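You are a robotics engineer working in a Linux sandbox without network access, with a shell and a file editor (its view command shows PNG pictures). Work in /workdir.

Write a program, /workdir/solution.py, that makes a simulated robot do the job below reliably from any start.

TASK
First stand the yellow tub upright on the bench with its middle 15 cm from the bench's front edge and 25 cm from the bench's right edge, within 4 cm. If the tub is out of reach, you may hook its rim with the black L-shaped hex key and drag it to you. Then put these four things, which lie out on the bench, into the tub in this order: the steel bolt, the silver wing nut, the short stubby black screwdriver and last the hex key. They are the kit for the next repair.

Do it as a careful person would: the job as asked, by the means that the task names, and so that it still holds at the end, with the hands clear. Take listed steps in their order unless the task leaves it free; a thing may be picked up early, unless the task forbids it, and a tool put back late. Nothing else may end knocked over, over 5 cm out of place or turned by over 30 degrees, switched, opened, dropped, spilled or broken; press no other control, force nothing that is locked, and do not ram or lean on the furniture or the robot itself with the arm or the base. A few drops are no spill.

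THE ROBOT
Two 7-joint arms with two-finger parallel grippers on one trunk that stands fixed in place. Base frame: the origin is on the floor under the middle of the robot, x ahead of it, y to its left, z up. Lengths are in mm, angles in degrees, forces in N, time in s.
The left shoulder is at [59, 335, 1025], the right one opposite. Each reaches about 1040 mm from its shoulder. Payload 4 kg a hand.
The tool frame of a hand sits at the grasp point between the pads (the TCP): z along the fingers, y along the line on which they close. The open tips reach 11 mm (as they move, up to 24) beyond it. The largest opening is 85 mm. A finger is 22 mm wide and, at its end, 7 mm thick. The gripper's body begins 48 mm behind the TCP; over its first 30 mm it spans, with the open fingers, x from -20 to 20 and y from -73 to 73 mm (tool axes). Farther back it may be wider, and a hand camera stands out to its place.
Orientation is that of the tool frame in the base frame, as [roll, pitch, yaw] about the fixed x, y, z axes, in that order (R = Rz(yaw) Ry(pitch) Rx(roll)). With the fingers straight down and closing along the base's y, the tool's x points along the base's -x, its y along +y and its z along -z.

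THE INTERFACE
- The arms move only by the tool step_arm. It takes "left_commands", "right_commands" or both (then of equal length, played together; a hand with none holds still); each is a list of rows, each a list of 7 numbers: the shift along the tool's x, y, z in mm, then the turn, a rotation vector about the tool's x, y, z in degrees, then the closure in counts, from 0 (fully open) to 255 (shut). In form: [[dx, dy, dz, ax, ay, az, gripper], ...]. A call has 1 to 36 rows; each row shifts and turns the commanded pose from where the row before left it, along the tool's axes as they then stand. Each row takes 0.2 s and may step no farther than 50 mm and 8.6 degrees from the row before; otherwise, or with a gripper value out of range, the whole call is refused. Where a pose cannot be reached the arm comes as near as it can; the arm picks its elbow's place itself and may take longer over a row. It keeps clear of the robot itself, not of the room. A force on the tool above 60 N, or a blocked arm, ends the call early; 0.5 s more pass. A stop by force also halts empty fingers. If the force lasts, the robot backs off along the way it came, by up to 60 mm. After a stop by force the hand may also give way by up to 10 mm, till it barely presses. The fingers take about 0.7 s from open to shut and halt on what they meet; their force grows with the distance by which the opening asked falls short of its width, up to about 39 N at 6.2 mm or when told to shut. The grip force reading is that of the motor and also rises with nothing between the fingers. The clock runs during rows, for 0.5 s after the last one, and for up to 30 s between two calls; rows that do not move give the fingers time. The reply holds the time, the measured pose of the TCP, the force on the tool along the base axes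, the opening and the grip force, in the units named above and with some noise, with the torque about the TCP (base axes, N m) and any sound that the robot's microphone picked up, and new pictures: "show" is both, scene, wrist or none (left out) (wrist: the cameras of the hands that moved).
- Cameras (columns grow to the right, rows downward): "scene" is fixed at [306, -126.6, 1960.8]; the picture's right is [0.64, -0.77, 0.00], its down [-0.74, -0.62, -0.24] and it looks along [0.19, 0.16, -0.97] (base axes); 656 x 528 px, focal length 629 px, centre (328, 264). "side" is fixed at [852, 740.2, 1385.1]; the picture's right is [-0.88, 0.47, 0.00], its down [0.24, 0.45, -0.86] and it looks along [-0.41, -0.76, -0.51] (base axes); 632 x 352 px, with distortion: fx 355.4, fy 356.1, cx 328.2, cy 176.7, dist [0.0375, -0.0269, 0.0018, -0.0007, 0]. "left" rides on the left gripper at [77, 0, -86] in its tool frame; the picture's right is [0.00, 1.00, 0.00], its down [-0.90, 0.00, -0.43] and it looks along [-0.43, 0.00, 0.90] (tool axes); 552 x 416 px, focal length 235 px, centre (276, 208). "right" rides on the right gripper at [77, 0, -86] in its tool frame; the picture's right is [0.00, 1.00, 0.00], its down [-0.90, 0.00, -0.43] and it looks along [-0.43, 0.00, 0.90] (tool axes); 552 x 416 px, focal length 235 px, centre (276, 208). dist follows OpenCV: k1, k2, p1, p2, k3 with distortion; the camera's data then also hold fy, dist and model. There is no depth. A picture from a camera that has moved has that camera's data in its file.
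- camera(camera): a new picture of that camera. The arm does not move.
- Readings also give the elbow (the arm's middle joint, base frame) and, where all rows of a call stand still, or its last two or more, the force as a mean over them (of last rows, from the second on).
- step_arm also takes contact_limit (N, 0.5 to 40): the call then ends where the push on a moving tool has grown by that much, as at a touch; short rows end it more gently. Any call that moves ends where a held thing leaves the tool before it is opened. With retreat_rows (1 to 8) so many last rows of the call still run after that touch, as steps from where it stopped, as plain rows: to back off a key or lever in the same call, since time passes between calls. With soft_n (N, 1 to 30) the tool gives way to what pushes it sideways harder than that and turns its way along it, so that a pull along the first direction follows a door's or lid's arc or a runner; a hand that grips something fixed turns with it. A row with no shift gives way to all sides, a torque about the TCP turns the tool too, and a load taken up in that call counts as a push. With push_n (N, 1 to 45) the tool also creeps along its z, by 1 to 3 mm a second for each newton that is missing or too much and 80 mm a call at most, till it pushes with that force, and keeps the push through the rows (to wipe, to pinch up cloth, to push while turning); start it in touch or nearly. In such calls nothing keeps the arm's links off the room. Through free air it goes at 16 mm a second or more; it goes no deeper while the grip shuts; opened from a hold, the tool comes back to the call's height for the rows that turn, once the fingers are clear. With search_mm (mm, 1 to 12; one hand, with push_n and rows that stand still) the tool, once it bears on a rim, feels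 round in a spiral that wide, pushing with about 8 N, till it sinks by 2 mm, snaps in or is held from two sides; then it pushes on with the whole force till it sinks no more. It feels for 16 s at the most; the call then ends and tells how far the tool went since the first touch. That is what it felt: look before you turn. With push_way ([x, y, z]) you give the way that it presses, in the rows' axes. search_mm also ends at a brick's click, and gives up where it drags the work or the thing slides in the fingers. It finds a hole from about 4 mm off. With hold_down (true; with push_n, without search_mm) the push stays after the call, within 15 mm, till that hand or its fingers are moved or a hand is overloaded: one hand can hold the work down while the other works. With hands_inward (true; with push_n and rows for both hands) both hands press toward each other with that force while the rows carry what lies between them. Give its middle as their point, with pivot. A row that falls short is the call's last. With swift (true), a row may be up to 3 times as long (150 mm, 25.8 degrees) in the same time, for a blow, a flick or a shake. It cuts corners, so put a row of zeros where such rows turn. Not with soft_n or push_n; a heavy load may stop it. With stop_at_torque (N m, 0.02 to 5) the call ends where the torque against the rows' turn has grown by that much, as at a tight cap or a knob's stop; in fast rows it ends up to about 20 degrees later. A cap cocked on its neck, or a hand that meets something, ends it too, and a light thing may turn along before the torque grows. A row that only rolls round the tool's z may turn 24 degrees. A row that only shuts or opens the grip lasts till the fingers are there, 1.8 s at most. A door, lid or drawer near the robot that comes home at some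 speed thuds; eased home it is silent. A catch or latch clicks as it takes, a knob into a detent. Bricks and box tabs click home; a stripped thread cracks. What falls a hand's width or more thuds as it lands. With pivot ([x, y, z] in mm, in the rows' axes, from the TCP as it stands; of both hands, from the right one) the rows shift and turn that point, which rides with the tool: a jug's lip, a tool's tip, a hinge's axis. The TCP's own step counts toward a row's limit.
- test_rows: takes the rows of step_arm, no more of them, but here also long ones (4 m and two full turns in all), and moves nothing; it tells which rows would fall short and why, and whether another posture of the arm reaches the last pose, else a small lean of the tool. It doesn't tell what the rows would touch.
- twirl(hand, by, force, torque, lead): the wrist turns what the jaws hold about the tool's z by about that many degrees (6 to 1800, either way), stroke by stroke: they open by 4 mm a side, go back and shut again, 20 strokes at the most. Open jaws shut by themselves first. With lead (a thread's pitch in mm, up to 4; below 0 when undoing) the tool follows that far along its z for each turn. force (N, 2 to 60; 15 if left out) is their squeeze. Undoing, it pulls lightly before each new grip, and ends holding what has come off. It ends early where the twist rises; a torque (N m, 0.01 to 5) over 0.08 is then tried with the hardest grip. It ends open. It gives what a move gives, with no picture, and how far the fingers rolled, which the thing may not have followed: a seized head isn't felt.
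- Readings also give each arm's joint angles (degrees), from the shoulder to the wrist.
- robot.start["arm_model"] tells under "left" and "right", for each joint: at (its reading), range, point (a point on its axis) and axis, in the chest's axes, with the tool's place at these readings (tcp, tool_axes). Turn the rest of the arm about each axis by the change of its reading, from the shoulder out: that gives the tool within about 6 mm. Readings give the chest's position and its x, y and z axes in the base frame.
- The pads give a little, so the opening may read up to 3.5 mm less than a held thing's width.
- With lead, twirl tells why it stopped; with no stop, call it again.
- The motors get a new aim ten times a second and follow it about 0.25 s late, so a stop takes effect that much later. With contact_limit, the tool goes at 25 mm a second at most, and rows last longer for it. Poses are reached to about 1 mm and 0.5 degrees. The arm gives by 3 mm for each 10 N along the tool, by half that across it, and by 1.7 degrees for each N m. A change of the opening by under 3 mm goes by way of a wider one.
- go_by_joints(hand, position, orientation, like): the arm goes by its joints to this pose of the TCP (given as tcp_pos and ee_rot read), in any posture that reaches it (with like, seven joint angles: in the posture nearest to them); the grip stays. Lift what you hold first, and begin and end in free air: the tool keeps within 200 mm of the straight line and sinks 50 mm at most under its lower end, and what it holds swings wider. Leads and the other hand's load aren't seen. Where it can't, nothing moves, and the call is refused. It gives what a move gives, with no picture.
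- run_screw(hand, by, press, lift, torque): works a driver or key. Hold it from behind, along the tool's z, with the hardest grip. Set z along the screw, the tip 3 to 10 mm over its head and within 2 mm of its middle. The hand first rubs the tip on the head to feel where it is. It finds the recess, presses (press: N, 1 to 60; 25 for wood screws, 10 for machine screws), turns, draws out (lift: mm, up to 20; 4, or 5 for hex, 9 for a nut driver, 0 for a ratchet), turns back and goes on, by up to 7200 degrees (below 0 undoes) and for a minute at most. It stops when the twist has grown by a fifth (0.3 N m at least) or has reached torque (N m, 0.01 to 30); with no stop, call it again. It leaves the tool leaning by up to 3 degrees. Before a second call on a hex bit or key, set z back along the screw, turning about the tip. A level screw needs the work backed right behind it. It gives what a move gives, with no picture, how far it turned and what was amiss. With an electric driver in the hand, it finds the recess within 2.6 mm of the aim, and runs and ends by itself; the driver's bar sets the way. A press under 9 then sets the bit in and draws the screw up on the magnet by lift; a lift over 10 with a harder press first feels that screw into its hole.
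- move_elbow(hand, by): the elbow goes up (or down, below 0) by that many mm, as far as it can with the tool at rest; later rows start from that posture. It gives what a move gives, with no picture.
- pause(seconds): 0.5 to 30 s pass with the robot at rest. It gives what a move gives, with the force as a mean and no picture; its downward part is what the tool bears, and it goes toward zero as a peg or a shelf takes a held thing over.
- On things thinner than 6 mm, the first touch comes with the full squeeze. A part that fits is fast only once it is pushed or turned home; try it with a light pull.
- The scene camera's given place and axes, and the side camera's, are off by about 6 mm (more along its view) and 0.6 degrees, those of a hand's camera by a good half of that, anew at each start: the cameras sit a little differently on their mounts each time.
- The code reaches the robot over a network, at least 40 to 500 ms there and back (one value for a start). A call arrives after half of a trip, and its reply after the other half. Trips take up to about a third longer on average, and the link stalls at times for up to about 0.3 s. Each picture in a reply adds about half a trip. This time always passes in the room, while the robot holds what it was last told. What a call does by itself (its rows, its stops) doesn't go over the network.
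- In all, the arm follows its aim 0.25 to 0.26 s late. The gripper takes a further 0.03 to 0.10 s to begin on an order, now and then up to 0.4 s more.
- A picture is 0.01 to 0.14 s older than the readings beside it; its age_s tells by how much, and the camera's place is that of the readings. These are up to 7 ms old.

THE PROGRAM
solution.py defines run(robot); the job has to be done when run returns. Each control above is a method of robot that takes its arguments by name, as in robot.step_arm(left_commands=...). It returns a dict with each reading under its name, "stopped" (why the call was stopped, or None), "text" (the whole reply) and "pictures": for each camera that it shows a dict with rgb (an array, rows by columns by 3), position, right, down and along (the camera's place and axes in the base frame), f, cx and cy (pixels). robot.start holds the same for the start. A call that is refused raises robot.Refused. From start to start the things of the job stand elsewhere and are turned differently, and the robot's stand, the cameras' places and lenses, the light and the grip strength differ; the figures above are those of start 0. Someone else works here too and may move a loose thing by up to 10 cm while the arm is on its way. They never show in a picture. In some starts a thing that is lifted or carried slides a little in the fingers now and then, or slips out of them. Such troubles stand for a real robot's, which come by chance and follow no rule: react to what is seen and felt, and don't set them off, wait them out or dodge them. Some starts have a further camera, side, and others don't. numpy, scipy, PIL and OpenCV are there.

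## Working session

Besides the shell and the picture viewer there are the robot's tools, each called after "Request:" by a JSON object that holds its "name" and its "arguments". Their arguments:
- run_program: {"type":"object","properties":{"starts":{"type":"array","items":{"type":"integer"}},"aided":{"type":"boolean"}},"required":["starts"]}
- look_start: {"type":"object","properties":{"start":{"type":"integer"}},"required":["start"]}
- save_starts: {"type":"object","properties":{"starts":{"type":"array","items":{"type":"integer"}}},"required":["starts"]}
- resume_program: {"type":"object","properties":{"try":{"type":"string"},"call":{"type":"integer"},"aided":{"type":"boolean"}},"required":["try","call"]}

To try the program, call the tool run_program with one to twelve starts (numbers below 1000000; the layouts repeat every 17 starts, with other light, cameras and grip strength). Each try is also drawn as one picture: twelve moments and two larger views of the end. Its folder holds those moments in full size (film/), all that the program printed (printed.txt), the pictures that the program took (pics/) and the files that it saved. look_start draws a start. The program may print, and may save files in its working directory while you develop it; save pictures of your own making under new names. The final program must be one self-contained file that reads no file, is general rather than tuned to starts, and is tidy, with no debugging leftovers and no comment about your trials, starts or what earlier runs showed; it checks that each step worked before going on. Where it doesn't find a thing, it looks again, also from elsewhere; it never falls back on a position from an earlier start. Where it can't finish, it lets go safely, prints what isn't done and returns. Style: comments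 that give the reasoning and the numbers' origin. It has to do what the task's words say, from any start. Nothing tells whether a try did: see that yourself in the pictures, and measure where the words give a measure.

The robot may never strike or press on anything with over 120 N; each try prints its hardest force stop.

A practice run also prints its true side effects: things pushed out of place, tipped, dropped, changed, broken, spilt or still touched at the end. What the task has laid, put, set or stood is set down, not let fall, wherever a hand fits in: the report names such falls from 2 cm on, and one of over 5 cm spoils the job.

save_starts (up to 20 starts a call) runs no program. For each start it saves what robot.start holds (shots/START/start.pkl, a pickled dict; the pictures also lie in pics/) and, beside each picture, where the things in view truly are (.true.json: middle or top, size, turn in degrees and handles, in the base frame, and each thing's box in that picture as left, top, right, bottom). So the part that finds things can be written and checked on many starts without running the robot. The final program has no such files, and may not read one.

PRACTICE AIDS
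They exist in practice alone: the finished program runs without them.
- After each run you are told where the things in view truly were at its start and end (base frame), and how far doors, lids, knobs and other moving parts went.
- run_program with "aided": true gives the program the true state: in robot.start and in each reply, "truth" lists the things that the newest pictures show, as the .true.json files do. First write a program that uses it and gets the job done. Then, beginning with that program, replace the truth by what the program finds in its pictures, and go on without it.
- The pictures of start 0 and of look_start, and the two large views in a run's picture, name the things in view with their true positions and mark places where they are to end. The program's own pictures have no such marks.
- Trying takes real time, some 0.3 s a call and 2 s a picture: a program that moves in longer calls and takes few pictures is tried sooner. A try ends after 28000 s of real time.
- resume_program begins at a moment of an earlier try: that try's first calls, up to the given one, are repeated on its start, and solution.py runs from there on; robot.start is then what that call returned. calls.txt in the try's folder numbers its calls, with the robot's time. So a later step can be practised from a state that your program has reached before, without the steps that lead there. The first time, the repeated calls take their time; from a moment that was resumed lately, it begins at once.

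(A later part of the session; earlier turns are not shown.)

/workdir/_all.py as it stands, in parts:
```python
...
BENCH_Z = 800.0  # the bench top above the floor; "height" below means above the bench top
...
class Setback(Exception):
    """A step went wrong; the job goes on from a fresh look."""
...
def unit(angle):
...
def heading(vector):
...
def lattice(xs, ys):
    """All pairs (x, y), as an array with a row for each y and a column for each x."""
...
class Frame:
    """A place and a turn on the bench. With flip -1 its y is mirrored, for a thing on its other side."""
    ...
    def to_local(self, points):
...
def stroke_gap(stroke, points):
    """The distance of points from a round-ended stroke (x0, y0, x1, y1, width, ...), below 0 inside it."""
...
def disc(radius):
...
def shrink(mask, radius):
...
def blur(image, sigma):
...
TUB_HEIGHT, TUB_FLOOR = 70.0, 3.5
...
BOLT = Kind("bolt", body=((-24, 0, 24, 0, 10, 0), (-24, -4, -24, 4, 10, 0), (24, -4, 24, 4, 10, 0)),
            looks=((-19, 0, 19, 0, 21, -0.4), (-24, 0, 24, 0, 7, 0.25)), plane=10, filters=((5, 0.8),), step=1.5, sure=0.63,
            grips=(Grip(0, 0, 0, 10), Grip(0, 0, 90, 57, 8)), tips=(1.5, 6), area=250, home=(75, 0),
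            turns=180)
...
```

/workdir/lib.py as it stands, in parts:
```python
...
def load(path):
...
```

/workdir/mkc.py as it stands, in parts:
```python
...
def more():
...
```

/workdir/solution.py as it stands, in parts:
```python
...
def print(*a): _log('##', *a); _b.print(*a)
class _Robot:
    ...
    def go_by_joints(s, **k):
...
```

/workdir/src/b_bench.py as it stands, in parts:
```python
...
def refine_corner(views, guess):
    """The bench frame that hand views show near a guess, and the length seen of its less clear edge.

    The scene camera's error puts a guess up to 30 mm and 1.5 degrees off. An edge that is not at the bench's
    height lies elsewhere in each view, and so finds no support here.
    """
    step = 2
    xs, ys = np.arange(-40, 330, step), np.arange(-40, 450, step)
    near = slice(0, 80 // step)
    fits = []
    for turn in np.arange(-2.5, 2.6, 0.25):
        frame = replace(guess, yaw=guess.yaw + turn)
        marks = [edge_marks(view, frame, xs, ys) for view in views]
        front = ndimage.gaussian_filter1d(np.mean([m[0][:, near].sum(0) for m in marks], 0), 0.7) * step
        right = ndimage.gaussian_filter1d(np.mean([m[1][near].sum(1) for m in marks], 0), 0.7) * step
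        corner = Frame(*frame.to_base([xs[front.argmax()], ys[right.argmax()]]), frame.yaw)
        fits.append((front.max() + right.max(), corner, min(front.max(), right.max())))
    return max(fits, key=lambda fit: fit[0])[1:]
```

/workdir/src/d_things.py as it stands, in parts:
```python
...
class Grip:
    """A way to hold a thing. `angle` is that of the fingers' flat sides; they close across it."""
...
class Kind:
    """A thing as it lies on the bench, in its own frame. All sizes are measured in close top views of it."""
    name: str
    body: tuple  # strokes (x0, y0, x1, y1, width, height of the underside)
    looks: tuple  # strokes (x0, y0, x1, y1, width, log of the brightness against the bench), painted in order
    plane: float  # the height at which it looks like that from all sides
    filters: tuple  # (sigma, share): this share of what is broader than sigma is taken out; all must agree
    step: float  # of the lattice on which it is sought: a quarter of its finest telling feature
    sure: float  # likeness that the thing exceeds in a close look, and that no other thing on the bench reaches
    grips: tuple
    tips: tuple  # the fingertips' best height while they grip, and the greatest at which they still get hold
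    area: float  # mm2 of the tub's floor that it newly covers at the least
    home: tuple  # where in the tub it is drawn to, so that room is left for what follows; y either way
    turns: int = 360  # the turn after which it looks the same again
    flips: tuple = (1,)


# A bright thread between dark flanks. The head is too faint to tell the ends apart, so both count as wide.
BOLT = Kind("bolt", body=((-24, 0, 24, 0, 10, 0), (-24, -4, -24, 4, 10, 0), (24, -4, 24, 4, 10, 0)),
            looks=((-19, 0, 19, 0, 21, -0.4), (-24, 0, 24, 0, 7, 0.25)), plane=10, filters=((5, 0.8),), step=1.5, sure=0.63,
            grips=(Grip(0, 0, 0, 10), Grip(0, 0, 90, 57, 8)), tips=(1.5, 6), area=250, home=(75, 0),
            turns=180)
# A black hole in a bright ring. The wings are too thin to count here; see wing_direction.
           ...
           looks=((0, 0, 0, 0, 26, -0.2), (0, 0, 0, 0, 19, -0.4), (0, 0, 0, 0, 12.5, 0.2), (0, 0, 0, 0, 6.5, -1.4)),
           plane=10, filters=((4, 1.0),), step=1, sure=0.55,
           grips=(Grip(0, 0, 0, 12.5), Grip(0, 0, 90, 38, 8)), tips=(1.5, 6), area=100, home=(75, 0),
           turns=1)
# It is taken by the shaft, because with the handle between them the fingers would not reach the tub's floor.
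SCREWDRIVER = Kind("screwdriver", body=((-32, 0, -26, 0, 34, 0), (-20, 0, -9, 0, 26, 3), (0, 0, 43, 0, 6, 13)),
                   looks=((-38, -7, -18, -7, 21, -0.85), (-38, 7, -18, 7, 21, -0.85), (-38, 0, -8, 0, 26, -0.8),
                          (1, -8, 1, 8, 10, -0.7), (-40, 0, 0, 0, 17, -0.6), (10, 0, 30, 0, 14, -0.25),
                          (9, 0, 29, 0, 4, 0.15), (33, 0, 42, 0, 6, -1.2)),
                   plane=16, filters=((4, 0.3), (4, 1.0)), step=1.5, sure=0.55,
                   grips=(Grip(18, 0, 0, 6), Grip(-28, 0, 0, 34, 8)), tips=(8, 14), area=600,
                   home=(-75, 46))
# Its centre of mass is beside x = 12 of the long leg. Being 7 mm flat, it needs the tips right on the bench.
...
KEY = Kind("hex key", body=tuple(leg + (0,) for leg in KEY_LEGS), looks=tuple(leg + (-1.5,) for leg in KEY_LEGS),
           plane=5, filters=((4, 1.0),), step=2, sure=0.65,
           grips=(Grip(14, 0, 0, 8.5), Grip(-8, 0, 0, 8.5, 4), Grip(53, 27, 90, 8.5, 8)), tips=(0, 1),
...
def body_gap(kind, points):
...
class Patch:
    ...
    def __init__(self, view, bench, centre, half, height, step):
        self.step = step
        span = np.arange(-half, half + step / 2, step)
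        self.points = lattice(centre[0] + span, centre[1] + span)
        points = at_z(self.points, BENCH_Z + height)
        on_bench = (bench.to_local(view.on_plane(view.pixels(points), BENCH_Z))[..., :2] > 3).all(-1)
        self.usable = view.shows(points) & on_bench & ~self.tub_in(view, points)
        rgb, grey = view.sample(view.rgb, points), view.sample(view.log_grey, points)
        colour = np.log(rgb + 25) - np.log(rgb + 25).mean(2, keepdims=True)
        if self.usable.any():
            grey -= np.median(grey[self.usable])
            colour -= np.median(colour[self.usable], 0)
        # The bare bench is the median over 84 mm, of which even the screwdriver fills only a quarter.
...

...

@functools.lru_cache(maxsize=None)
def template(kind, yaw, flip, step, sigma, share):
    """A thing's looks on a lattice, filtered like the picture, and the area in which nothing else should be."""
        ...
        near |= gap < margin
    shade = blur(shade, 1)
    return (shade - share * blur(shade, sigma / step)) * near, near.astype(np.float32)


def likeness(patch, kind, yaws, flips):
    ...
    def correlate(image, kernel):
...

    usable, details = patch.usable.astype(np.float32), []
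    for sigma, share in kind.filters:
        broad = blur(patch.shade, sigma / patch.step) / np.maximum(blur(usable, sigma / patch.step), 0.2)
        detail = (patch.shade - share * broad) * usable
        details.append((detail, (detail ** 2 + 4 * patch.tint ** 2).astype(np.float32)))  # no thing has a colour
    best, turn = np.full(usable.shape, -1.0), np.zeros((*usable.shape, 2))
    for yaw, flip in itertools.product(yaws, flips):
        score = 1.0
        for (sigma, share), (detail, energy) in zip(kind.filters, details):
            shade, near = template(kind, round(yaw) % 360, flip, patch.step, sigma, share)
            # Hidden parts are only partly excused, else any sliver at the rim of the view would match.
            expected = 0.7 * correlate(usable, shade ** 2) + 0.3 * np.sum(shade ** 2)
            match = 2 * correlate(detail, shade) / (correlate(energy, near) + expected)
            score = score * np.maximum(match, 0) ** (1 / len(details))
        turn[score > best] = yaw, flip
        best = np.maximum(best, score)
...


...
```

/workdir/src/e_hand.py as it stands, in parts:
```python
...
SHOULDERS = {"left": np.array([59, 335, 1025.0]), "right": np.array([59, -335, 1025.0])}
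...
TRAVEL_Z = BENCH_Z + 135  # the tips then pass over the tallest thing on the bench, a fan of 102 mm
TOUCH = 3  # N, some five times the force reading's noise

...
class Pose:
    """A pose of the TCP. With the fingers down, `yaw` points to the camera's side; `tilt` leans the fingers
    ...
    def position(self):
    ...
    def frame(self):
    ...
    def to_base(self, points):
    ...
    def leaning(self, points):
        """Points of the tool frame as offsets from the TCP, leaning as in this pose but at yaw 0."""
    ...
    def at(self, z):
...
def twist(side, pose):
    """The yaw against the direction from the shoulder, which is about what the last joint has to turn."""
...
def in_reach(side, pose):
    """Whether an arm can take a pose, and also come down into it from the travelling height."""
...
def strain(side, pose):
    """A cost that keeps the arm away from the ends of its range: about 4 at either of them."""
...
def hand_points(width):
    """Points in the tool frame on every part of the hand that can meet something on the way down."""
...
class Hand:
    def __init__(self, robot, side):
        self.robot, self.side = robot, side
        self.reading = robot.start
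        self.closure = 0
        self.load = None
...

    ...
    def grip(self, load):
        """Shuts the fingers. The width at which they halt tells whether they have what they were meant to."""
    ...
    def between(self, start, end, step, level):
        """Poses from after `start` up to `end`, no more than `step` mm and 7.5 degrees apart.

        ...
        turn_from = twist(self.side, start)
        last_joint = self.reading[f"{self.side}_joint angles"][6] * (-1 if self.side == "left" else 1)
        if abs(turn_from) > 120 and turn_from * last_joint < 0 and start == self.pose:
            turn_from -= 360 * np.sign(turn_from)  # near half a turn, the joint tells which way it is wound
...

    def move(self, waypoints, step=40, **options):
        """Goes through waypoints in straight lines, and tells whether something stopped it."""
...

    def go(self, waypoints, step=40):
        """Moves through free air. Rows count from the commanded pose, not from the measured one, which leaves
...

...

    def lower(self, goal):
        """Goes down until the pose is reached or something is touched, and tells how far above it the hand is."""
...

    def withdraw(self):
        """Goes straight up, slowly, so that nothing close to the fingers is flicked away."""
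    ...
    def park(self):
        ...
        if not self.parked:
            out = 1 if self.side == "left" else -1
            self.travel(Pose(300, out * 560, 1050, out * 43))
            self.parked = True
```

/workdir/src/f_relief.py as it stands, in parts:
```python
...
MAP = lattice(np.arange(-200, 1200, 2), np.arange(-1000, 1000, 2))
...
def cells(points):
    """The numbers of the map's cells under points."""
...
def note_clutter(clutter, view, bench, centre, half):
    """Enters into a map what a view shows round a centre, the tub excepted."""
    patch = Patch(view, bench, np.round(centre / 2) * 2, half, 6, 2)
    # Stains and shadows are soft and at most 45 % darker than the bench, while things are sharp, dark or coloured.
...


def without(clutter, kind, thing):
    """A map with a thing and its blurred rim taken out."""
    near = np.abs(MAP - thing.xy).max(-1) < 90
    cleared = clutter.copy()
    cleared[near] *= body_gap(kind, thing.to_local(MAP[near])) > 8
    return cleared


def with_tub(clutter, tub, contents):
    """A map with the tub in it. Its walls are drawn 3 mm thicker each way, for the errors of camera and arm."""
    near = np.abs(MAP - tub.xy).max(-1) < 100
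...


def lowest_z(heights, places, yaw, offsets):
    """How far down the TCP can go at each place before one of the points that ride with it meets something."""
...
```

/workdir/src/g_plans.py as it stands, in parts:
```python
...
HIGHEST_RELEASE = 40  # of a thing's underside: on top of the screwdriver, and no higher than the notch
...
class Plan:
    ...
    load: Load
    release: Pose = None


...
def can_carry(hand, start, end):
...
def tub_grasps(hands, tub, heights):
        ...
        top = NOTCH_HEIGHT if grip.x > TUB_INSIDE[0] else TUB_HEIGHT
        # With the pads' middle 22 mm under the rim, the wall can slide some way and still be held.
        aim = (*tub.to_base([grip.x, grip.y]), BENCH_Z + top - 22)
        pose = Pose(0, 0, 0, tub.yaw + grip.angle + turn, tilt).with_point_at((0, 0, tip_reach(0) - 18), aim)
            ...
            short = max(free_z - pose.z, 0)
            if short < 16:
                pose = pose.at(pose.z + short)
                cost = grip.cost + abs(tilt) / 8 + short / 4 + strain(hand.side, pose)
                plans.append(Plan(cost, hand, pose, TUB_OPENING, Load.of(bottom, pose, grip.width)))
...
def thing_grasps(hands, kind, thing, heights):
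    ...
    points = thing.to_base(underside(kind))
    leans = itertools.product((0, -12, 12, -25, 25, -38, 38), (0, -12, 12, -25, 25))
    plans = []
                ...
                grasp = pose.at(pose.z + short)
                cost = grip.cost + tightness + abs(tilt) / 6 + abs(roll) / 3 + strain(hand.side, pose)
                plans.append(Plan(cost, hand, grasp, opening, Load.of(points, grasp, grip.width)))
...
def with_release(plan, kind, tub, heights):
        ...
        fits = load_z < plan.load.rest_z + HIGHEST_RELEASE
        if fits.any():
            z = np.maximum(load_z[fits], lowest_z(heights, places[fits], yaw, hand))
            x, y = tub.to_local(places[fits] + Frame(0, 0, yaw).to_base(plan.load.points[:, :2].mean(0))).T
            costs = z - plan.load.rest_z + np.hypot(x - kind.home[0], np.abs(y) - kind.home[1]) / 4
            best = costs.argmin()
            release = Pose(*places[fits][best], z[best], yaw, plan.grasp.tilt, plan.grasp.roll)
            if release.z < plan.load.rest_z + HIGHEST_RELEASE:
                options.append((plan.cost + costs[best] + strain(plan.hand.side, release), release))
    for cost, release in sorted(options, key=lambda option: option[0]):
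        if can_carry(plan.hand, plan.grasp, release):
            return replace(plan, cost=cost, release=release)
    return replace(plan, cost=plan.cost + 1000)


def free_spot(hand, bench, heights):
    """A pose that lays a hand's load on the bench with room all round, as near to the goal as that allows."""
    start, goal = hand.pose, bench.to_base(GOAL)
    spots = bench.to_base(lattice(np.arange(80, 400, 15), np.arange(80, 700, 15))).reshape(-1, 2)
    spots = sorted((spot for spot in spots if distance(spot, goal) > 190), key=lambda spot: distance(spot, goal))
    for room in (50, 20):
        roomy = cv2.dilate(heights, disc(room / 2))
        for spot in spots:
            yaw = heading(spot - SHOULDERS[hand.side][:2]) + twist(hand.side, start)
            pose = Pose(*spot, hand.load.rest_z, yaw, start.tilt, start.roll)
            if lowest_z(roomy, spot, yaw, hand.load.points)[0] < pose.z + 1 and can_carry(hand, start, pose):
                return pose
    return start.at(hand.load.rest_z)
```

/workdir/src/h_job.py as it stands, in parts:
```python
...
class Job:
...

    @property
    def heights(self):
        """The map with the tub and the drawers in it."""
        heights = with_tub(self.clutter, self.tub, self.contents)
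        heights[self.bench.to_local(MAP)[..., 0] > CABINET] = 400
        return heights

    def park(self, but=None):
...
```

View /workdir/v/a.png

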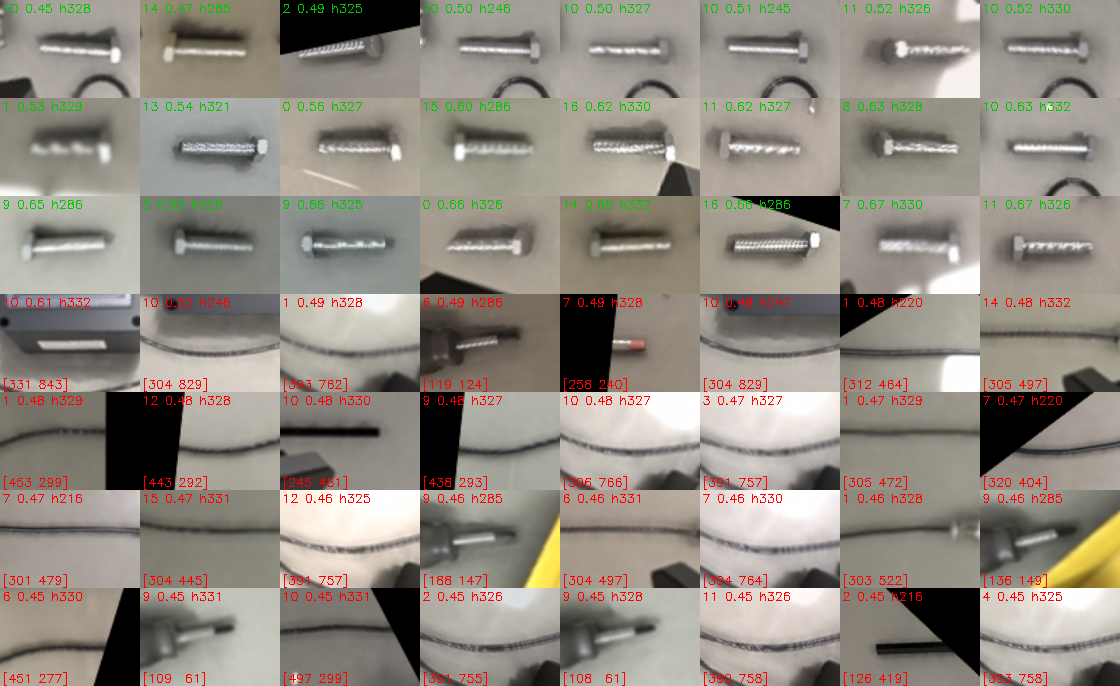

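```bash
cd /workdir; cat > t25.py <<'E'
from dev import *
cv2.setNumThreads(1)
C=pickle.load(open('cand0s.pkl','rb'))
P=lattice(np.arange(-60,60.1,1.5),np.arange(-42,42.1,1.5))
def tpl(looks,margin,sigma,share,dark):
    shade,near=np.zeros(P.shape[:2]),np.zeros(P.shape[:2],bool)
    for s in looks:
        gap=stroke_gap(s,P); shade+=(s[5]-shade)*np.clip(0.5-gap/1.5,0,1); near|=gap<margin
    shade=np.maximum(blur(shade,1),dark)
    return ((shade-share*blur(shade,sigma/1.5))*near)[5:-5,5:-5].astype(np.float32),near[5:-5,5:-5].astype(np.float32)
def ev(looks,filters,margin=14,show=True):
    Ts=[tpl(looks,margin,*f) for f in filters]; out=[]
    for c in C:
        sc=1
        for (sigma,share,dark),(t,near) in zip(filters,Ts):
            S=np.maximum(c['S'],dark); U=c['U']
            det=(S-share*blur(S*U,sigma/1.5)/np.maximum(blur(U,sigma/1.5),0.2))*U
            cor=lambda a,b: cv2.matchTemplate(a.astype(np.float32),b,cv2.TM_CCORR)
            m=2*cor(det,t)/(cor(det**2+4*c['T']**2,near)+0.7*cor(U,t**2)+0.3*np.sum(t**2))
            sc=sc*np.maximum(m,0)**(1/len(filters))
        out.append(sc.max())
    out=np.array(out); tr=np.array([c['true'] for c in C]); close=np.array([c['h']<275 for c in C])
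    o=np.argsort(out)
    if show: print(filters,margin,[l[4:] for l in looks],'\n  Tclose',np.sort(out[tr&close])[:4].round(2),'med',np.median(out[tr&close]).round(2),'Tfar',np.sort(out[tr&~close])[:5].round(2),'\n  F',[(round(float(out[i]),2),C[i]['start'],*C[i]['l'].round().astype(int).tolist(),int(C[i]['h'])) for i in o[::-1] if not tr[i]][:4])
    return out,tr
if __name__=='__main__':
  L=BOLT.looks
  ev(L,[(5,.8,-1.5)]); ev(L,[(5,.8,-.6)]); ev(L,[(5,.8,-1.5),(5,.8,0)]); ev(L,[(5,.8,-.6),(5,.8,0)]);ev(L,[(5,.8,-.6),(5,.8,-.1)]); ev(L,[(5,.8,-.6),(5,0,0)]); ev(L,[(5,1,-.3)]); ev(L,[(5,1,-.15)])
  L=((-19,0,19,0,21,-0.35),(-23,0,23,0,6,0.4))
  ev(L,[(5,.8,-.6),(5,.8,0)]); ev(L,[(5,.8,-.6),(5,.8,0)],8); ev(L,[(5,.8,-.6),(4,1,0)],10); ev(L,[(5,1,-.2)],10)
E
python3 t25.py
```

```text
[(5, 0.8, -1.5)] 14 [(21, -0.4), (7, 0.25)] 
  Tclose [0.54 0.54 0.72 0.73] med 0.78 Tfar [0.46 0.49 0.51 0.53 0.54] 
  F [(0.61, 10, 331, 843, 331), (0.52, 7, 258, 240, 327), (0.52, 10, 304, 829, 246), (0.52, 7, 320, 404, 220)]
[(5, 0.8, -0.6)] 14 [(21, -0.4), (7, 0.25)] 
  Tclose [0.62 0.62 0.74 0.74] med 0.81 Tfar [0.5  0.52 0.57 0.57 0.58] 
  F [(0.65, 10, 331, 843, 331), (0.58, 7, 320, 404, 220), (0.57, 2, 325, 389, 214), (0.55, 10, 383, 313, 329)]
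[(5, 0.8, -1.5), (5, 0.8, 0)] 14 [(21, -0.4), (7, 0.25)] 
  Tclose [0.62 0.62 0.66 0.67] med 0.76 Tfar [0.44 0.45 0.45 0.49 0.52] 
  F [(0.63, 10, 331, 843, 331), (0.59, 10, 304, 829, 246), (0.57, 10, 304, 829, 246), (0.5, 9, 188, 147, 285)]
[(5, 0.8, -0.6), (5, 0.8, 0)] 14 [(21, -0.4), (7, 0.25)] 
  Tclose [0.66 0.66 0.67 0.68] med 0.77 Tfar [0.44 0.46 0.47 0.5  0.56] 
  F [(0.64, 10, 331, 843, 331), (0.6, 10, 304, 829, 246), (0.58, 10, 304, 829, 246), (0.52, 9, 183, 125, 251)]
[(5, 0.8, -0.6), (5, 0.8, -0.1)] 14 [(21, -0.4), (7, 0.25)] 
  Tclose [0.65 0.65 0.7  0.7 ] med 0.77 Tfar [0.49 0.49 0.5  0.52 0.57] 
  F [(0.66, 10, 331, 843, 331), (0.58, 10, 304, 829, 246), (0.57, 10, 304, 829, 246), (0.52, 9, 183, 125, 251)]
[(5, 0.8, -0.6), (5, 0, 0)] 14 [(21, -0.4), (7, 0.25)] 
  Tclose [0.68 0.69 0.69 0.72] med 0.79 Tfar [0.49 0.51 0.54 0.55 0.57] 
  F [(0.66, 10, 331, 843, 331), (0.61, 10, 304, 829, 246), (0.6, 10, 304, 829, 246), (0.52, 9, 183, 125, 251)]
[(5, 1, -0.3)] 14 [(21, -0.4), (7, 0.25)] 
  Tclose [0.64 0.64 0.7  0.72] med 0.78 Tfar [0.5  0.5  0.51 0.54 0.55] 
  F [(0.72, 10, 331, 843, 331), (0.6, 10, 304, 829, 246), (0.59, 10, 304, 829, 246), (0.55, 9, 183, 125, 251)]
[(5, 1, -0.15)] 14 [(21, -0.4), (7, 0.25)] 
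  Tclose [0.66 0.66 0.66 0.67] med 0.76 Tfar [0.43 0.49 0.52 0.53 0.55] 
  F [(0.7, 10, 331, 843, 331), (0.68, 10, 304, 829, 246), (0.65, 10, 304, 829, 246), (0.57, 9, 183, 125, 251)]
[(5, 0.8, -0.6), (5, 0.8, 0)] 14 [(21, -0.35), (6, 0.4)] 
  Tclose [0.63 0.68 0.69 0.7 ] med 0.78 Tfar [0.43 0.49 0.5  0.51 0.55] 
  F [(0.74, 10, 331, 843, 331), (0.54, 9, 183, 125, 251), (0.53, 10, 304, 829, 246), (0.51, 10, 304, 829, 246)]
[(5, 0.8, -0.6), (5, 0.8, 0)] 8 [(21, -0.35), (6, 0.4)] 
  Tclose [0.63 0.7  0.72 0.74] med 0.79 Tfar [0.43 0.5  0.51 0.55 0.56] 
  F [(0.77, 10, 331, 843, 331), (0.57, 9, 183, 125, 251), (0.56, 10, 304, 829, 246), (0.54, 10, 304, 829, 246)]
[(5, 0.8, -0.6), (4, 1, 0)] 10 [(21, -0.35), (6, 0.4)] 
  Tclose [0.61 0.68 0.7  0.71] med 0.77 Tfar [0.39 0.49 0.5  0.52 0.55] 
  F [(0.75, 10, 331, 843, 331), (0.55, 9, 183, 125, 251), (0.53, 10, 304, 829, 246), (0.51, 9, 188, 147, 285)]
[(5, 1, -0.2)] 10 [(21, -0.35), (6, 0.4)] 
  Tclose [0.67 0.68 0.69 0.7 ] med 0.78 Tfar [0.45 0.51 0.53 0.54 0.55] 
  F [(0.81, 10, 331, 843, 331), (0.61, 10, 304, 829, 246), (0.58, 10, 304, 829, 246), (0.58, 9, 183, 125, 251)]
```

```bash
cd /workdir; cat > t26.py <<'E'
from t25 import *
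print(sum(c['true'] and c['h']<275 for c in C))
for w,b in ((6,.35),(7,.35),(6,.45)):
  for fl in (-.35,-.45):
    L=((-19,0,19,0,21,fl),(-23,0,23,0,w,b))
    ev(L,[(5,.8,-.7),(5,0,0)],12)
L=((-19,0,19,0,21,-.4),(-23,0,23,0,6,.35))
ev(L,[(5,.6,-.7),(5,0,0)],14);ev(L,[(5,.8,-.7),(5,0,0)],14);ev(L,[(5,.8,-.7),(5,0,0)],18); ev(L,[(5,.8,-.7),(5,0.5,0)],14)
E
python3 t26.py
```

```text
20
[(5, 0.8, -0.7), (5, 0, 0)] 12 [(21, -0.35), (6, 0.35)] 
  Tclose [0.69 0.72 0.72 0.73] med 0.82 Tfar [0.49 0.52 0.54 0.54 0.59] 
  F [(0.72, 10, 331, 843, 331), (0.57, 10, 304, 829, 246), (0.56, 10, 304, 829, 246), (0.54, 9, 183, 125, 251)]
[(5, 0.8, -0.7), (5, 0, 0)] 12 [(21, -0.45), (6, 0.35)] 
  Tclose [0.7  0.73 0.73 0.74] med 0.82 Tfar [0.5  0.51 0.54 0.55 0.59] 
  F [(0.73, 10, 331, 843, 331), (0.58, 10, 304, 829, 246), (0.57, 10, 304, 829, 246), (0.55, 9, 183, 125, 251)]
[(5, 0.8, -0.7), (5, 0, 0)] 12 [(21, -0.35), (7, 0.35)] 
  Tclose [0.65 0.67 0.69 0.72] med 0.79 Tfar [0.47 0.54 0.54 0.57 0.58] 
  F [(0.76, 10, 331, 843, 331), (0.59, 10, 304, 829, 246), (0.57, 10, 304, 829, 246), (0.52, 9, 183, 125, 251)]
[(5, 0.8, -0.7), (5, 0, 0)] 12 [(21, -0.45), (7, 0.35)] 
  Tclose [0.67 0.7  0.72 0.73] med 0.81 Tfar [0.47 0.54 0.55 0.56 0.58] 
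  F [(0.78, 10, 331, 843, 331), (0.59, 10, 304, 829, 246), (0.58, 10, 304, 829, 246), (0.54, 9, 183, 125, 251)]
[(5, 0.8, -0.7), (5, 0, 0)] 12 [(21, -0.35), (6, 0.45)] 
  Tclose [0.63 0.7  0.71 0.72] med 0.79 Tfar [0.48 0.51 0.55 0.55 0.56] 
  F [(0.79, 10, 331, 843, 331), (0.55, 10, 304, 829, 246), (0.53, 10, 304, 829, 246), (0.53, 9, 183, 125, 251)]
[(5, 0.8, -0.7), (5, 0, 0)] 12 [(21, -0.45), (6, 0.45)] 
  Tclose [0.64 0.72 0.72 0.74] med 0.8 Tfar [0.49 0.51 0.53 0.56 0.56] 
  F [(0.8, 10, 331, 843, 331), (0.55, 10, 304, 829, 246), (0.54, 9, 183, 125, 251), (0.53, 10, 304, 829, 246)]
[(5, 0.6, -0.7), (5, 0, 0)] 14 [(21, -0.4), (6, 0.35)] 
  Tclose [0.69 0.7  0.71 0.71] med 0.81 Tfar [0.49 0.51 0.52 0.55 0.56] 
  F [(0.68, 10, 331, 843, 331), (0.56, 10, 304, 829, 246), (0.55, 10, 304, 829, 246), (0.49, 9, 188, 147, 285)]
[(5, 0.8, -0.7), (5, 0, 0)] 14 [(21, -0.4), (6, 0.35)] 
  Tclose [0.7  0.7  0.71 0.72] med 0.82 Tfar [0.49 0.52 0.53 0.54 0.58] 
  F [(0.71, 10, 331, 843, 331), (0.57, 10, 304, 829, 246), (0.56, 10, 304, 829, 246), (0.52, 9, 183, 125, 251)]
[(5, 0.8, -0.7), (5, 0, 0)] 18 [(21, -0.4), (6, 0.35)] 
  Tclose [0.67 0.69 0.69 0.71] med 0.81 Tfar [0.49 0.51 0.51 0.54 0.56] 
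  F [(0.67, 10, 331, 843, 331), (0.54, 10, 304, 829, 246), (0.53, 10, 304, 829, 246), (0.5, 9, 183, 125, 251)]
[(5, 0.8, -0.7), (5, 0.5, 0)] 14 [(21, -0.4), (6, 0.35)] 
  Tclose [0.67 0.69 0.7  0.71] med 0.8 Tfar [0.48 0.49 0.49 0.51 0.56] 
  F [(0.71, 10, 331, 843, 331), (0.56, 10, 304, 829, 246), (0.54, 10, 304, 829, 246), (0.53, 9, 183, 125, 251)]
```

```bash
cd /workdir; cp -r src src_v1; python3 - <<'E'
import re
def sub(f,a,b,n=1):
    s=open('src/'+f).read(); assert s.count(a)>=1,(f,a); assert n!=1 or s.count(a)==1,(f,a,s.count(a)); open('src/'+f,'w').write(s.replace(a,b))
# ---- bench
sub('b_bench.py',"xs, ys = np.arange(-40, 330, step), np.arange(-40, 450, step)","xs, ys = np.arange(-40, 480, step), np.arange(-40, 750, step)")
# ---- things
f='d_things.py'
sub(f,"    filters: tuple  # (sigma, share): this share of what is broader than sigma is taken out; all must agree",
"    filters: tuple  # ways to compare it with a picture, which must all agree; see detail")
sub(f,'''# A bright thread between dark flanks. The head is too faint to tell the ends apart, so both count as wide.
BOLT = Kind("bolt", body=((-24, 0, 24, 0, 10, 0), (-24, -4, -24, 4, 10, 0), (24, -4, 24, 4, 10, 0)),
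            looks=((-19, 0, 19, 0, 21, -0.4), (-24, 0, 24, 0, 7, 0.25)), plane=10, filters=((5, 0.8),), step=1.5, sure=0.63,
            grips=(Grip(0, 0, 0, 10), Grip(0, 0, 90, 57, 8)), tips=(1.5, 6), area=250, home=(75, 0),
            turns=180)''','''# A bright thread between dark flanks. A black lead passes for one flank, so the thread must also match by itself.
# The head is too faint to tell the ends apart, so both count as wide.
BOLT = Kind("bolt", body=((-24, 0, 24, 0, 10, 0), (-24, -4, -24, 4, 10, 0), (24, -4, 24, 4, 10, 0)),
            looks=((-19, 0, 19, 0, 21, -0.4), (-23, 0, 23, 0, 6, 0.35)),
            plane=10, filters=((-0.7, 5, 0.6), (0, 5, 0)), step=1.5, sure=0.62,
            grips=(Grip(0, 0, 0, 10), Grip(0, 0, 90, 57, 8)), tips=(1.5, 5), area=250, home=(75, 0), turns=180)''')
sub(f,'''           plane=10, filters=((4, 1.0),), step=1, sure=0.55,
           grips=(Grip(0, 0, 0, 12.5), Grip(0, 0, 90, 38, 8)), tips=(1.5, 6), area=100, home=(75, 0),
           turns=1)''','''           plane=10, filters=((-1.5, 4, 1),), step=1, sure=0.55,
           grips=(Grip(0, 0, 0, 12.5), Grip(0, 0, 90, 38, 8)), tips=(1.5, 5), area=100, home=(75, 0), turns=1)''')
sub(f,'''floor.
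SCREWDRIVER = Kind("screwdriver", body=((-32, 0, -26, 0, 34, 0), (-20, 0, -9, 0, 26, 3), (0, 0, 43, 0, 6, 13)),''','''floor.
# It may lie level, with the shaft 16 mm high, or rest on its tip; the fingers go low enough for both.
SCREWDRIVER = Kind("screwdriver", body=((-32, 0, -26, 0, 34, 0), (-20, 0, -9, 0, 26, 3), (0, 0, 43, 0, 6, 3)),''')
sub(f,'''                   plane=16, filters=((4, 0.3), (4, 1.0)), step=1.5, sure=0.55,
                   grips=(Grip(18, 0, 0, 6), Grip(-28, 0, 0, 34, 8)), tips=(8, 14), area=600,
                   home=(-75, 46))''','''                   plane=16, filters=((-1.5, 4, 0.3), (-1.5, 4, 1)), step=1.5, sure=0.55,
                   grips=(Grip(19, 0, 0, 6), Grip(-28, 0, 0, 35, 6)), tips=(3, 7), area=600, home=(-75, 46))''')
sub(f,"plane=5, filters=((4, 1.0),), step=2","plane=5, filters=((-1.5, 4, 1),), step=2")
sub(f,"[..., :2] > 3).all(-1)","[..., :2] > 8).all(-1)")
sub(f,'''@functools.lru_cache(maxsize=None)
def template(kind, yaw, flip, step, sigma, share):''','''def detail(shade, usable, step, darkest, sigma, share):
    """A shade, cut off at `darkest`, less a share of all in it that is broader than `sigma`."""
    shade = np.maximum(shade, darkest)
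    return (shade - share * blur(shade, sigma / step) / np.maximum(blur(usable, sigma / step), 0.2)) * usable


@functools.lru_cache(maxsize=None)
def template(kind, yaw, flip, step, way):''')
sub(f,'''    shade = blur(shade, 1)
    return (shade - share * blur(shade, sigma / step)) * near, near.astype(np.float32)''','''    return detail(blur(shade, 1), np.ones_like(shade), step, *way) * near, near.astype(np.float32)''')
sub(f,'''    usable, details = patch.usable.astype(np.float32), []
    for sigma, share in kind.filters:
        broad = blur(patch.shade, sigma / patch.step) / np.maximum(blur(usable, sigma / patch.step), 0.2)
        detail = (patch.shade - share * broad) * usable
        details.append((detail, (detail ** 2 + 4 * patch.tint ** 2).astype(np.float32)))  # no thing has a colour
    best, turn = np.full(usable.shape, -1.0), np.zeros((*usable.shape, 2))
    for yaw, flip in itertools.product(yaws, flips):
        score = 1.0
        for (sigma, share), (detail, energy) in zip(kind.filters, details):
            shade, near = template(kind, round(yaw) % 360, flip, patch.step, sigma, share)
            # Hidden parts are only partly excused, else any sliver at the rim of the view would match.
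            expected = 0.7 * correlate(usable, shade ** 2) + 0.3 * np.sum(shade ** 2)
            match = 2 * correlate(detail, shade) / (correlate(energy, near) + expected)
            score = score * np.maximum(match, 0) ** (1 / len(details))
''','''    usable = patch.usable.astype(np.float32)
    details = [detail(patch.shade, usable, patch.step, *way) for way in kind.filters]
    energies = [(seen ** 2 + 4 * patch.tint ** 2).astype(np.float32) for seen in details]  # no thing has a colour
    middle_shows = shrink(usable, 3 / patch.step)
    best, turn = np.full(usable.shape, -1.0), np.zeros((*usable.shape, 2))
    for yaw, flip in itertools.product(yaws, flips):
        score = middle_shows
        for way, seen, energy in zip(kind.filters, details, energies):
            shade, near = template(kind, round(yaw) % 360, flip, patch.step, way)
            # Hidden parts are only partly excused, else any sliver at the rim of the view would match.
            expected = 0.7 * correlate(usable, shade ** 2) + 0.3 * np.sum(shade ** 2)
            match = 2 * correlate(seen, shade) / (correlate(energy, near) + expected)
            score = score * np.maximum(match, 0) ** (1 / len(details))
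''')
# ---- hand
f='e_hand.py'
sub(f,"TOUCH = 3 ","SWING_Z = TRAVEL_Z + 60  # a move by joints may sink by 50 mm\nTOUCH = 3 ")
sub(f,'''    @property
    def pose(self):
        rotation = Rot''','''    @property
    def joints(self):
        return self.reading[f"{self.side}_joint angles"]

    @property
    def pose(self):
        rotation = Rot''')
sub(f,'''        self.robot, self.side = robot, side
''','''        self.robot, self.side = robot, side
        self.mirror = -1 if side == "left" else 1  # the sense in which joints 1 and 7 turn the hand
''')
sub(f,'''        last_joint = self.reading[f"{self.side}_joint angles"][6] * (-1 if self.side == "left" else 1)
        if abs(turn_from) > 120 and turn_from * last_joint < 0 and start == self.pose:''','''        if abs(turn_from) > 120 and turn_from * self.mirror * self.joints[6] < 0 and start == self.pose:''')
s=open('src/'+f).read()
a=s.index('    def go(self, waypoints'); b=s.index('    def lower(self')
s=s[:a]+'''    def miss(self, goal):
        """How far the hand is from a pose, in mm or in degrees, whichever is more."""
        turn = np.degrees((self.pose.rotation.inv() * goal.rotation).magnitude())
        return max(np.linalg.norm(self.pose.position - goal.position), turn)

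    def move_freely(self, waypoints, step=40):
        if self.move(waypoints, step):
            raise Setback(f"the {self.side} arm was stopped ({self.reading['stopped']})")

    def settle(self, goal):
        """Rows count from the commanded pose, not from the measured one, which leaves a few mm after a long way.
        Short moves take them out."""
        for tolerance in (1.2, 2.5):
            if tolerance < self.miss(goal) < 15:
                self.move_freely([goal])
        if self.miss(goal) > 5:
            raise Setback(f"the {self.side} arm did not reach its pose")

    def unwind(self, goal):
        """Goes to above a pose by joints, into the posture with the elbow straight up."""
        self.move_freely([self.pose.at(max(self.pose.z, SWING_Z))])
        goal = goal.at(max(goal.z, SWING_Z))
        first, last = heading(goal.position - SHOULDERS[self.side]), twist(self.side, goal)
        try:
            self.reading = self.robot.go_by_joints(
                hand=self.side, position=goal.position.tolist(), orientation=goal.rotation.as_euler("xyz", True).tolist(),
                like=[self.mirror * first, 30, 0, 80, 0, 70, self.mirror * last])
        except self.robot.Refused as refusal:
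            raise Setback(f"the {self.side} arm could not be unwound") from refusal

    def travel(self, goal):
        """Takes the empty hand to a pose at travelling height or above."""
        self.withdraw()
        self.move_freely([goal])
        # Over many rows joints 1 and 3 wind up against each other, till one of them is at its end.
        if abs(self.joints[2]) > 60 or self.miss(goal) > 15:
            self.unwind(goal)
            self.move_freely([goal])
        self.settle(goal)

'''+s[b:]
s=s.replace('''            out = 1 if self.side == "left" else -1
            self.travel(Pose(300, out * 560, 1050, out * 43))''','''            self.travel(Pose(320, -620 * self.mirror, 1050, -47 * self.mirror))''')
open('src/'+f,'w').write(s)
# ---- relief
f='f_relief.py'
sub(f,"np.round(centre / 2) * 2, half, 6, 2)","np.round(centre / 2) * 2, half // 2 * 2, 6, 2)")
s=open('src/'+f).read()
a=s.index('def without('); b=s.index('def with_tub(')
s=s[:a]+'''def without(clutter, kind, thing):
    """A map with a thing taken out, and with it its deep shadow, which adjoins it and is up to 16 mm wide."""
    near = np.abs(MAP - thing.xy).max(-1) < 90
    gap = np.full(clutter.shape, np.inf)
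    gap[near] = body_gap(kind, thing.to_local(MAP[near]))
    labels, _ = ndimage.label((gap < 16) & (clutter > 0) | (gap < 2))
    return clutter * (labels != labels.take(cells(thing.xy)))


'''+s[b:]
open('src/'+f,'w').write(s)
# ---- plans
f='g_plans.py'
sub(f,"    release: Pose = None\n","    release: Pose = None  # the lowest that the hand may go; it stops sooner where its load is borne\n    highest: float = np.inf  # if the TCP is stopped above this, the load is not where it should be\n")
sub(f,'''        # With the pads' middle 22 mm under the rim, the wall can slide some way and still be held.
        aim = (*tub.to_base([grip.x, grip.y]), BENCH_Z + top - 22)''','''        # The tips go 30 mm under the rim. A tub that slips while it is lifted over something then leaves the
        # fingers, which ends the move, and is not dragged on.
        aim = (*tub.to_base([grip.x, grip.y]), BENCH_Z + top - 12)''')
sub(f,"if short < 16:","if short < 8:")
sub(f,"abs(tilt) / 8 + short / 4 +","abs(tilt) / 8 + short / 2 +")
sub(f,"abs(tilt) / 6 + abs(roll) / 3 + strain","abs(tilt) / 3 + abs(roll) / 2 + strain")
sub(f,"(0, -12, 12, -25, 25, -38, 38), (0, -12, 12, -25, 25))","(0, -12, 12, -25, 25, -38, 38), (0, -12, 12))")
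s=open('src/'+f).read()
a=s.index("        if fits.any():\n            z = np.max"); b=s.index('def free_spot(')
s=s[:a]+'''        if fits.any():
            hand_z = np.maximum(lowest_z(heights, places[fits], yaw, hand), plan.load.rest_z + TUB_FLOOR)
            height = np.maximum(load_z[fits], hand_z) - plan.load.rest_z
            x, y = tub.to_local(places[fits] + Frame(0, 0, yaw).to_base(plan.load.points[:, :2].mean(0))).T
            costs = np.maximum(height / 2, height - 9) + np.hypot(x - kind.home[0], np.abs(y) - kind.home[1]) / 5
            best = costs.argmin()
            release = Pose(*places[fits][best], hand_z[best], yaw, plan.grasp.tilt, plan.grasp.roll)
            if height[best] < HIGHEST_RELEASE:
                # The 15 mm allow for a load that sags; the rim and the notch would stop it higher.
                options.append(replace(plan, cost=plan.cost + costs[best] + strain(plan.hand.side, release),
                                       release=release, highest=plan.load.rest_z + height[best] + 15))
    options.sort(key=lambda option: option.cost)
    return next((option for option in options if can_carry(plan.hand, plan.grasp, option.release)),
                replace(plan, cost=plan.cost + 1000))


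def carrying_way(hand, goal, bench, heights, lift, clearance):
    """Waypoints that take a hand's load to above a pose: at least `lift` over the bench, `clearance` over things.

    What slips should not fall far, nor on anything, so the way bends round things where it can and keeps low.
    It never sinks, which would press a load that has slid in the fingers on the bench.
    """
    start, rest_z = hand.pose, hand.load.rest_z
    heights = cv2.dilate(heights, disc(6))  # the arm cuts corners by up to 12 mm
    offsets = np.vstack([hand.load.points, start.leaning(hand_points(hand.load.width))])
    straight = [start, *hand.between(start, goal.at(start.z), 18, level=True)]
    sideways = np.outer(np.sin(np.linspace(0, np.pi, len(straight))), unit(heading(goal.position - start.position) + 90))
    ways = []
    for bend in (0, -40, 40, -80, 80, -120, 120):
        way = [replace(pose, x=pose.x + dx, y=pose.y + dy) for pose, (dx, dy) in zip(straight, bend * sideways)]
        places = np.array([pose.frame.xy for pose in way])
        lengths = np.linalg.norm(np.diff(places, axis=0), axis=1)
        over_bench = (bench.to_local(places).min(0) >= bench.to_local(places[[0, -1]]).min(0).clip(max=80)).all()
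        if bend == 0 or lengths.max() < 35 and over_bench and all(in_reach(hand.side, pose) for pose in way):
            needed = np.array([lowest_z(heights, pose.position, pose.yaw, offsets)[0] for pose in way]) - rest_z
            lifts = np.maximum.accumulate(np.where(needed > 4, needed + clearance, lift))
            lifts = np.append(lifts[1:], lifts[-1])  # it rises one waypoint ahead
            ways.append((lengths @ (lifts[1:] + 15), [pose.at(rest_z + up) for pose, up in zip(way, lifts)]))
    return min(ways, key=lambda way: way[0])[1]


'''+s[b:]
open('src/'+f,'w').write(s)
E
sed -n 1,10p src/h_job.py >/dev/null; cat t17.py
```

```text
from dev import *
class R:
    def __init__(s,n): s.start,s.th=shot(n)
for n in map(int,sys.argv[1:]):
    r=R(n); th=r.th; J=Job(r); J.bench=b=true_bench(n); t=th['parts tub']; J.tub=Frame(*t['centre'][:2],t['yaw']-90)
    F={k:true_frame(k,th) for k in KIT if NAMES[k.name] in th}
    t0=time.time(); things=np.vstack([f.to_base(underside(k)) for k,f in F.items()])
    pl=tub_places(b,J.clutter,things); p=plan_tub(tub_grasps(J.hands,J.tub,J.heights),J.tub,pl)
    fp=lambda q: None if q is None else '(%.0f %.0f %.1f|%.0f %.0f %.0f)'%(q.x,q.y,q.z,wrap(q.yaw),q.tilt,q.roll)
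    g=J.tub.to_local(p.grasp.frame.xy); J.tub=Frame(*p.release.frame.to_base(p.grasp.frame.to_local(J.tub.xy)),J.tub.yaw+p.release.yaw-p.grasp.yaw)
    print(n,'tub',round(p.cost,1),p.hand.side,g.round(),fp(p.grasp),fp(p.release),b.to_local(J.tub.xy).round(),round(wrap(J.tub.yaw)),round(time.time()-t0,1))
    for k,f in F.items():
        t0=time.time(); p=J.plan_fetch(k,f,J.clutter)
        if p is None or p.release is None: print('   ',k.name,'NONE',p and fp(p.grasp)); continue
        print('   ',k.name,round(p.cost,1),p.hand.side,fp(p.grasp),p.opening,'in tub',J.tub.to_local(p.release.frame.xy).round(),round(wrap(p.release.yaw-J.tub.yaw)),'drop',round(p.release.z-p.grasp.z-3.5,1),round(time.time()-t0,1))
        f2=Frame(*p.release.frame.to_base(p.grasp.frame.to_local(f.xy)),f.yaw+p.release.yaw-p.grasp.yaw,f.flip)
        J.contents|=body_gap(k,f2.to_local(J.tub.to_base(TUB_CELLS)))<0
```

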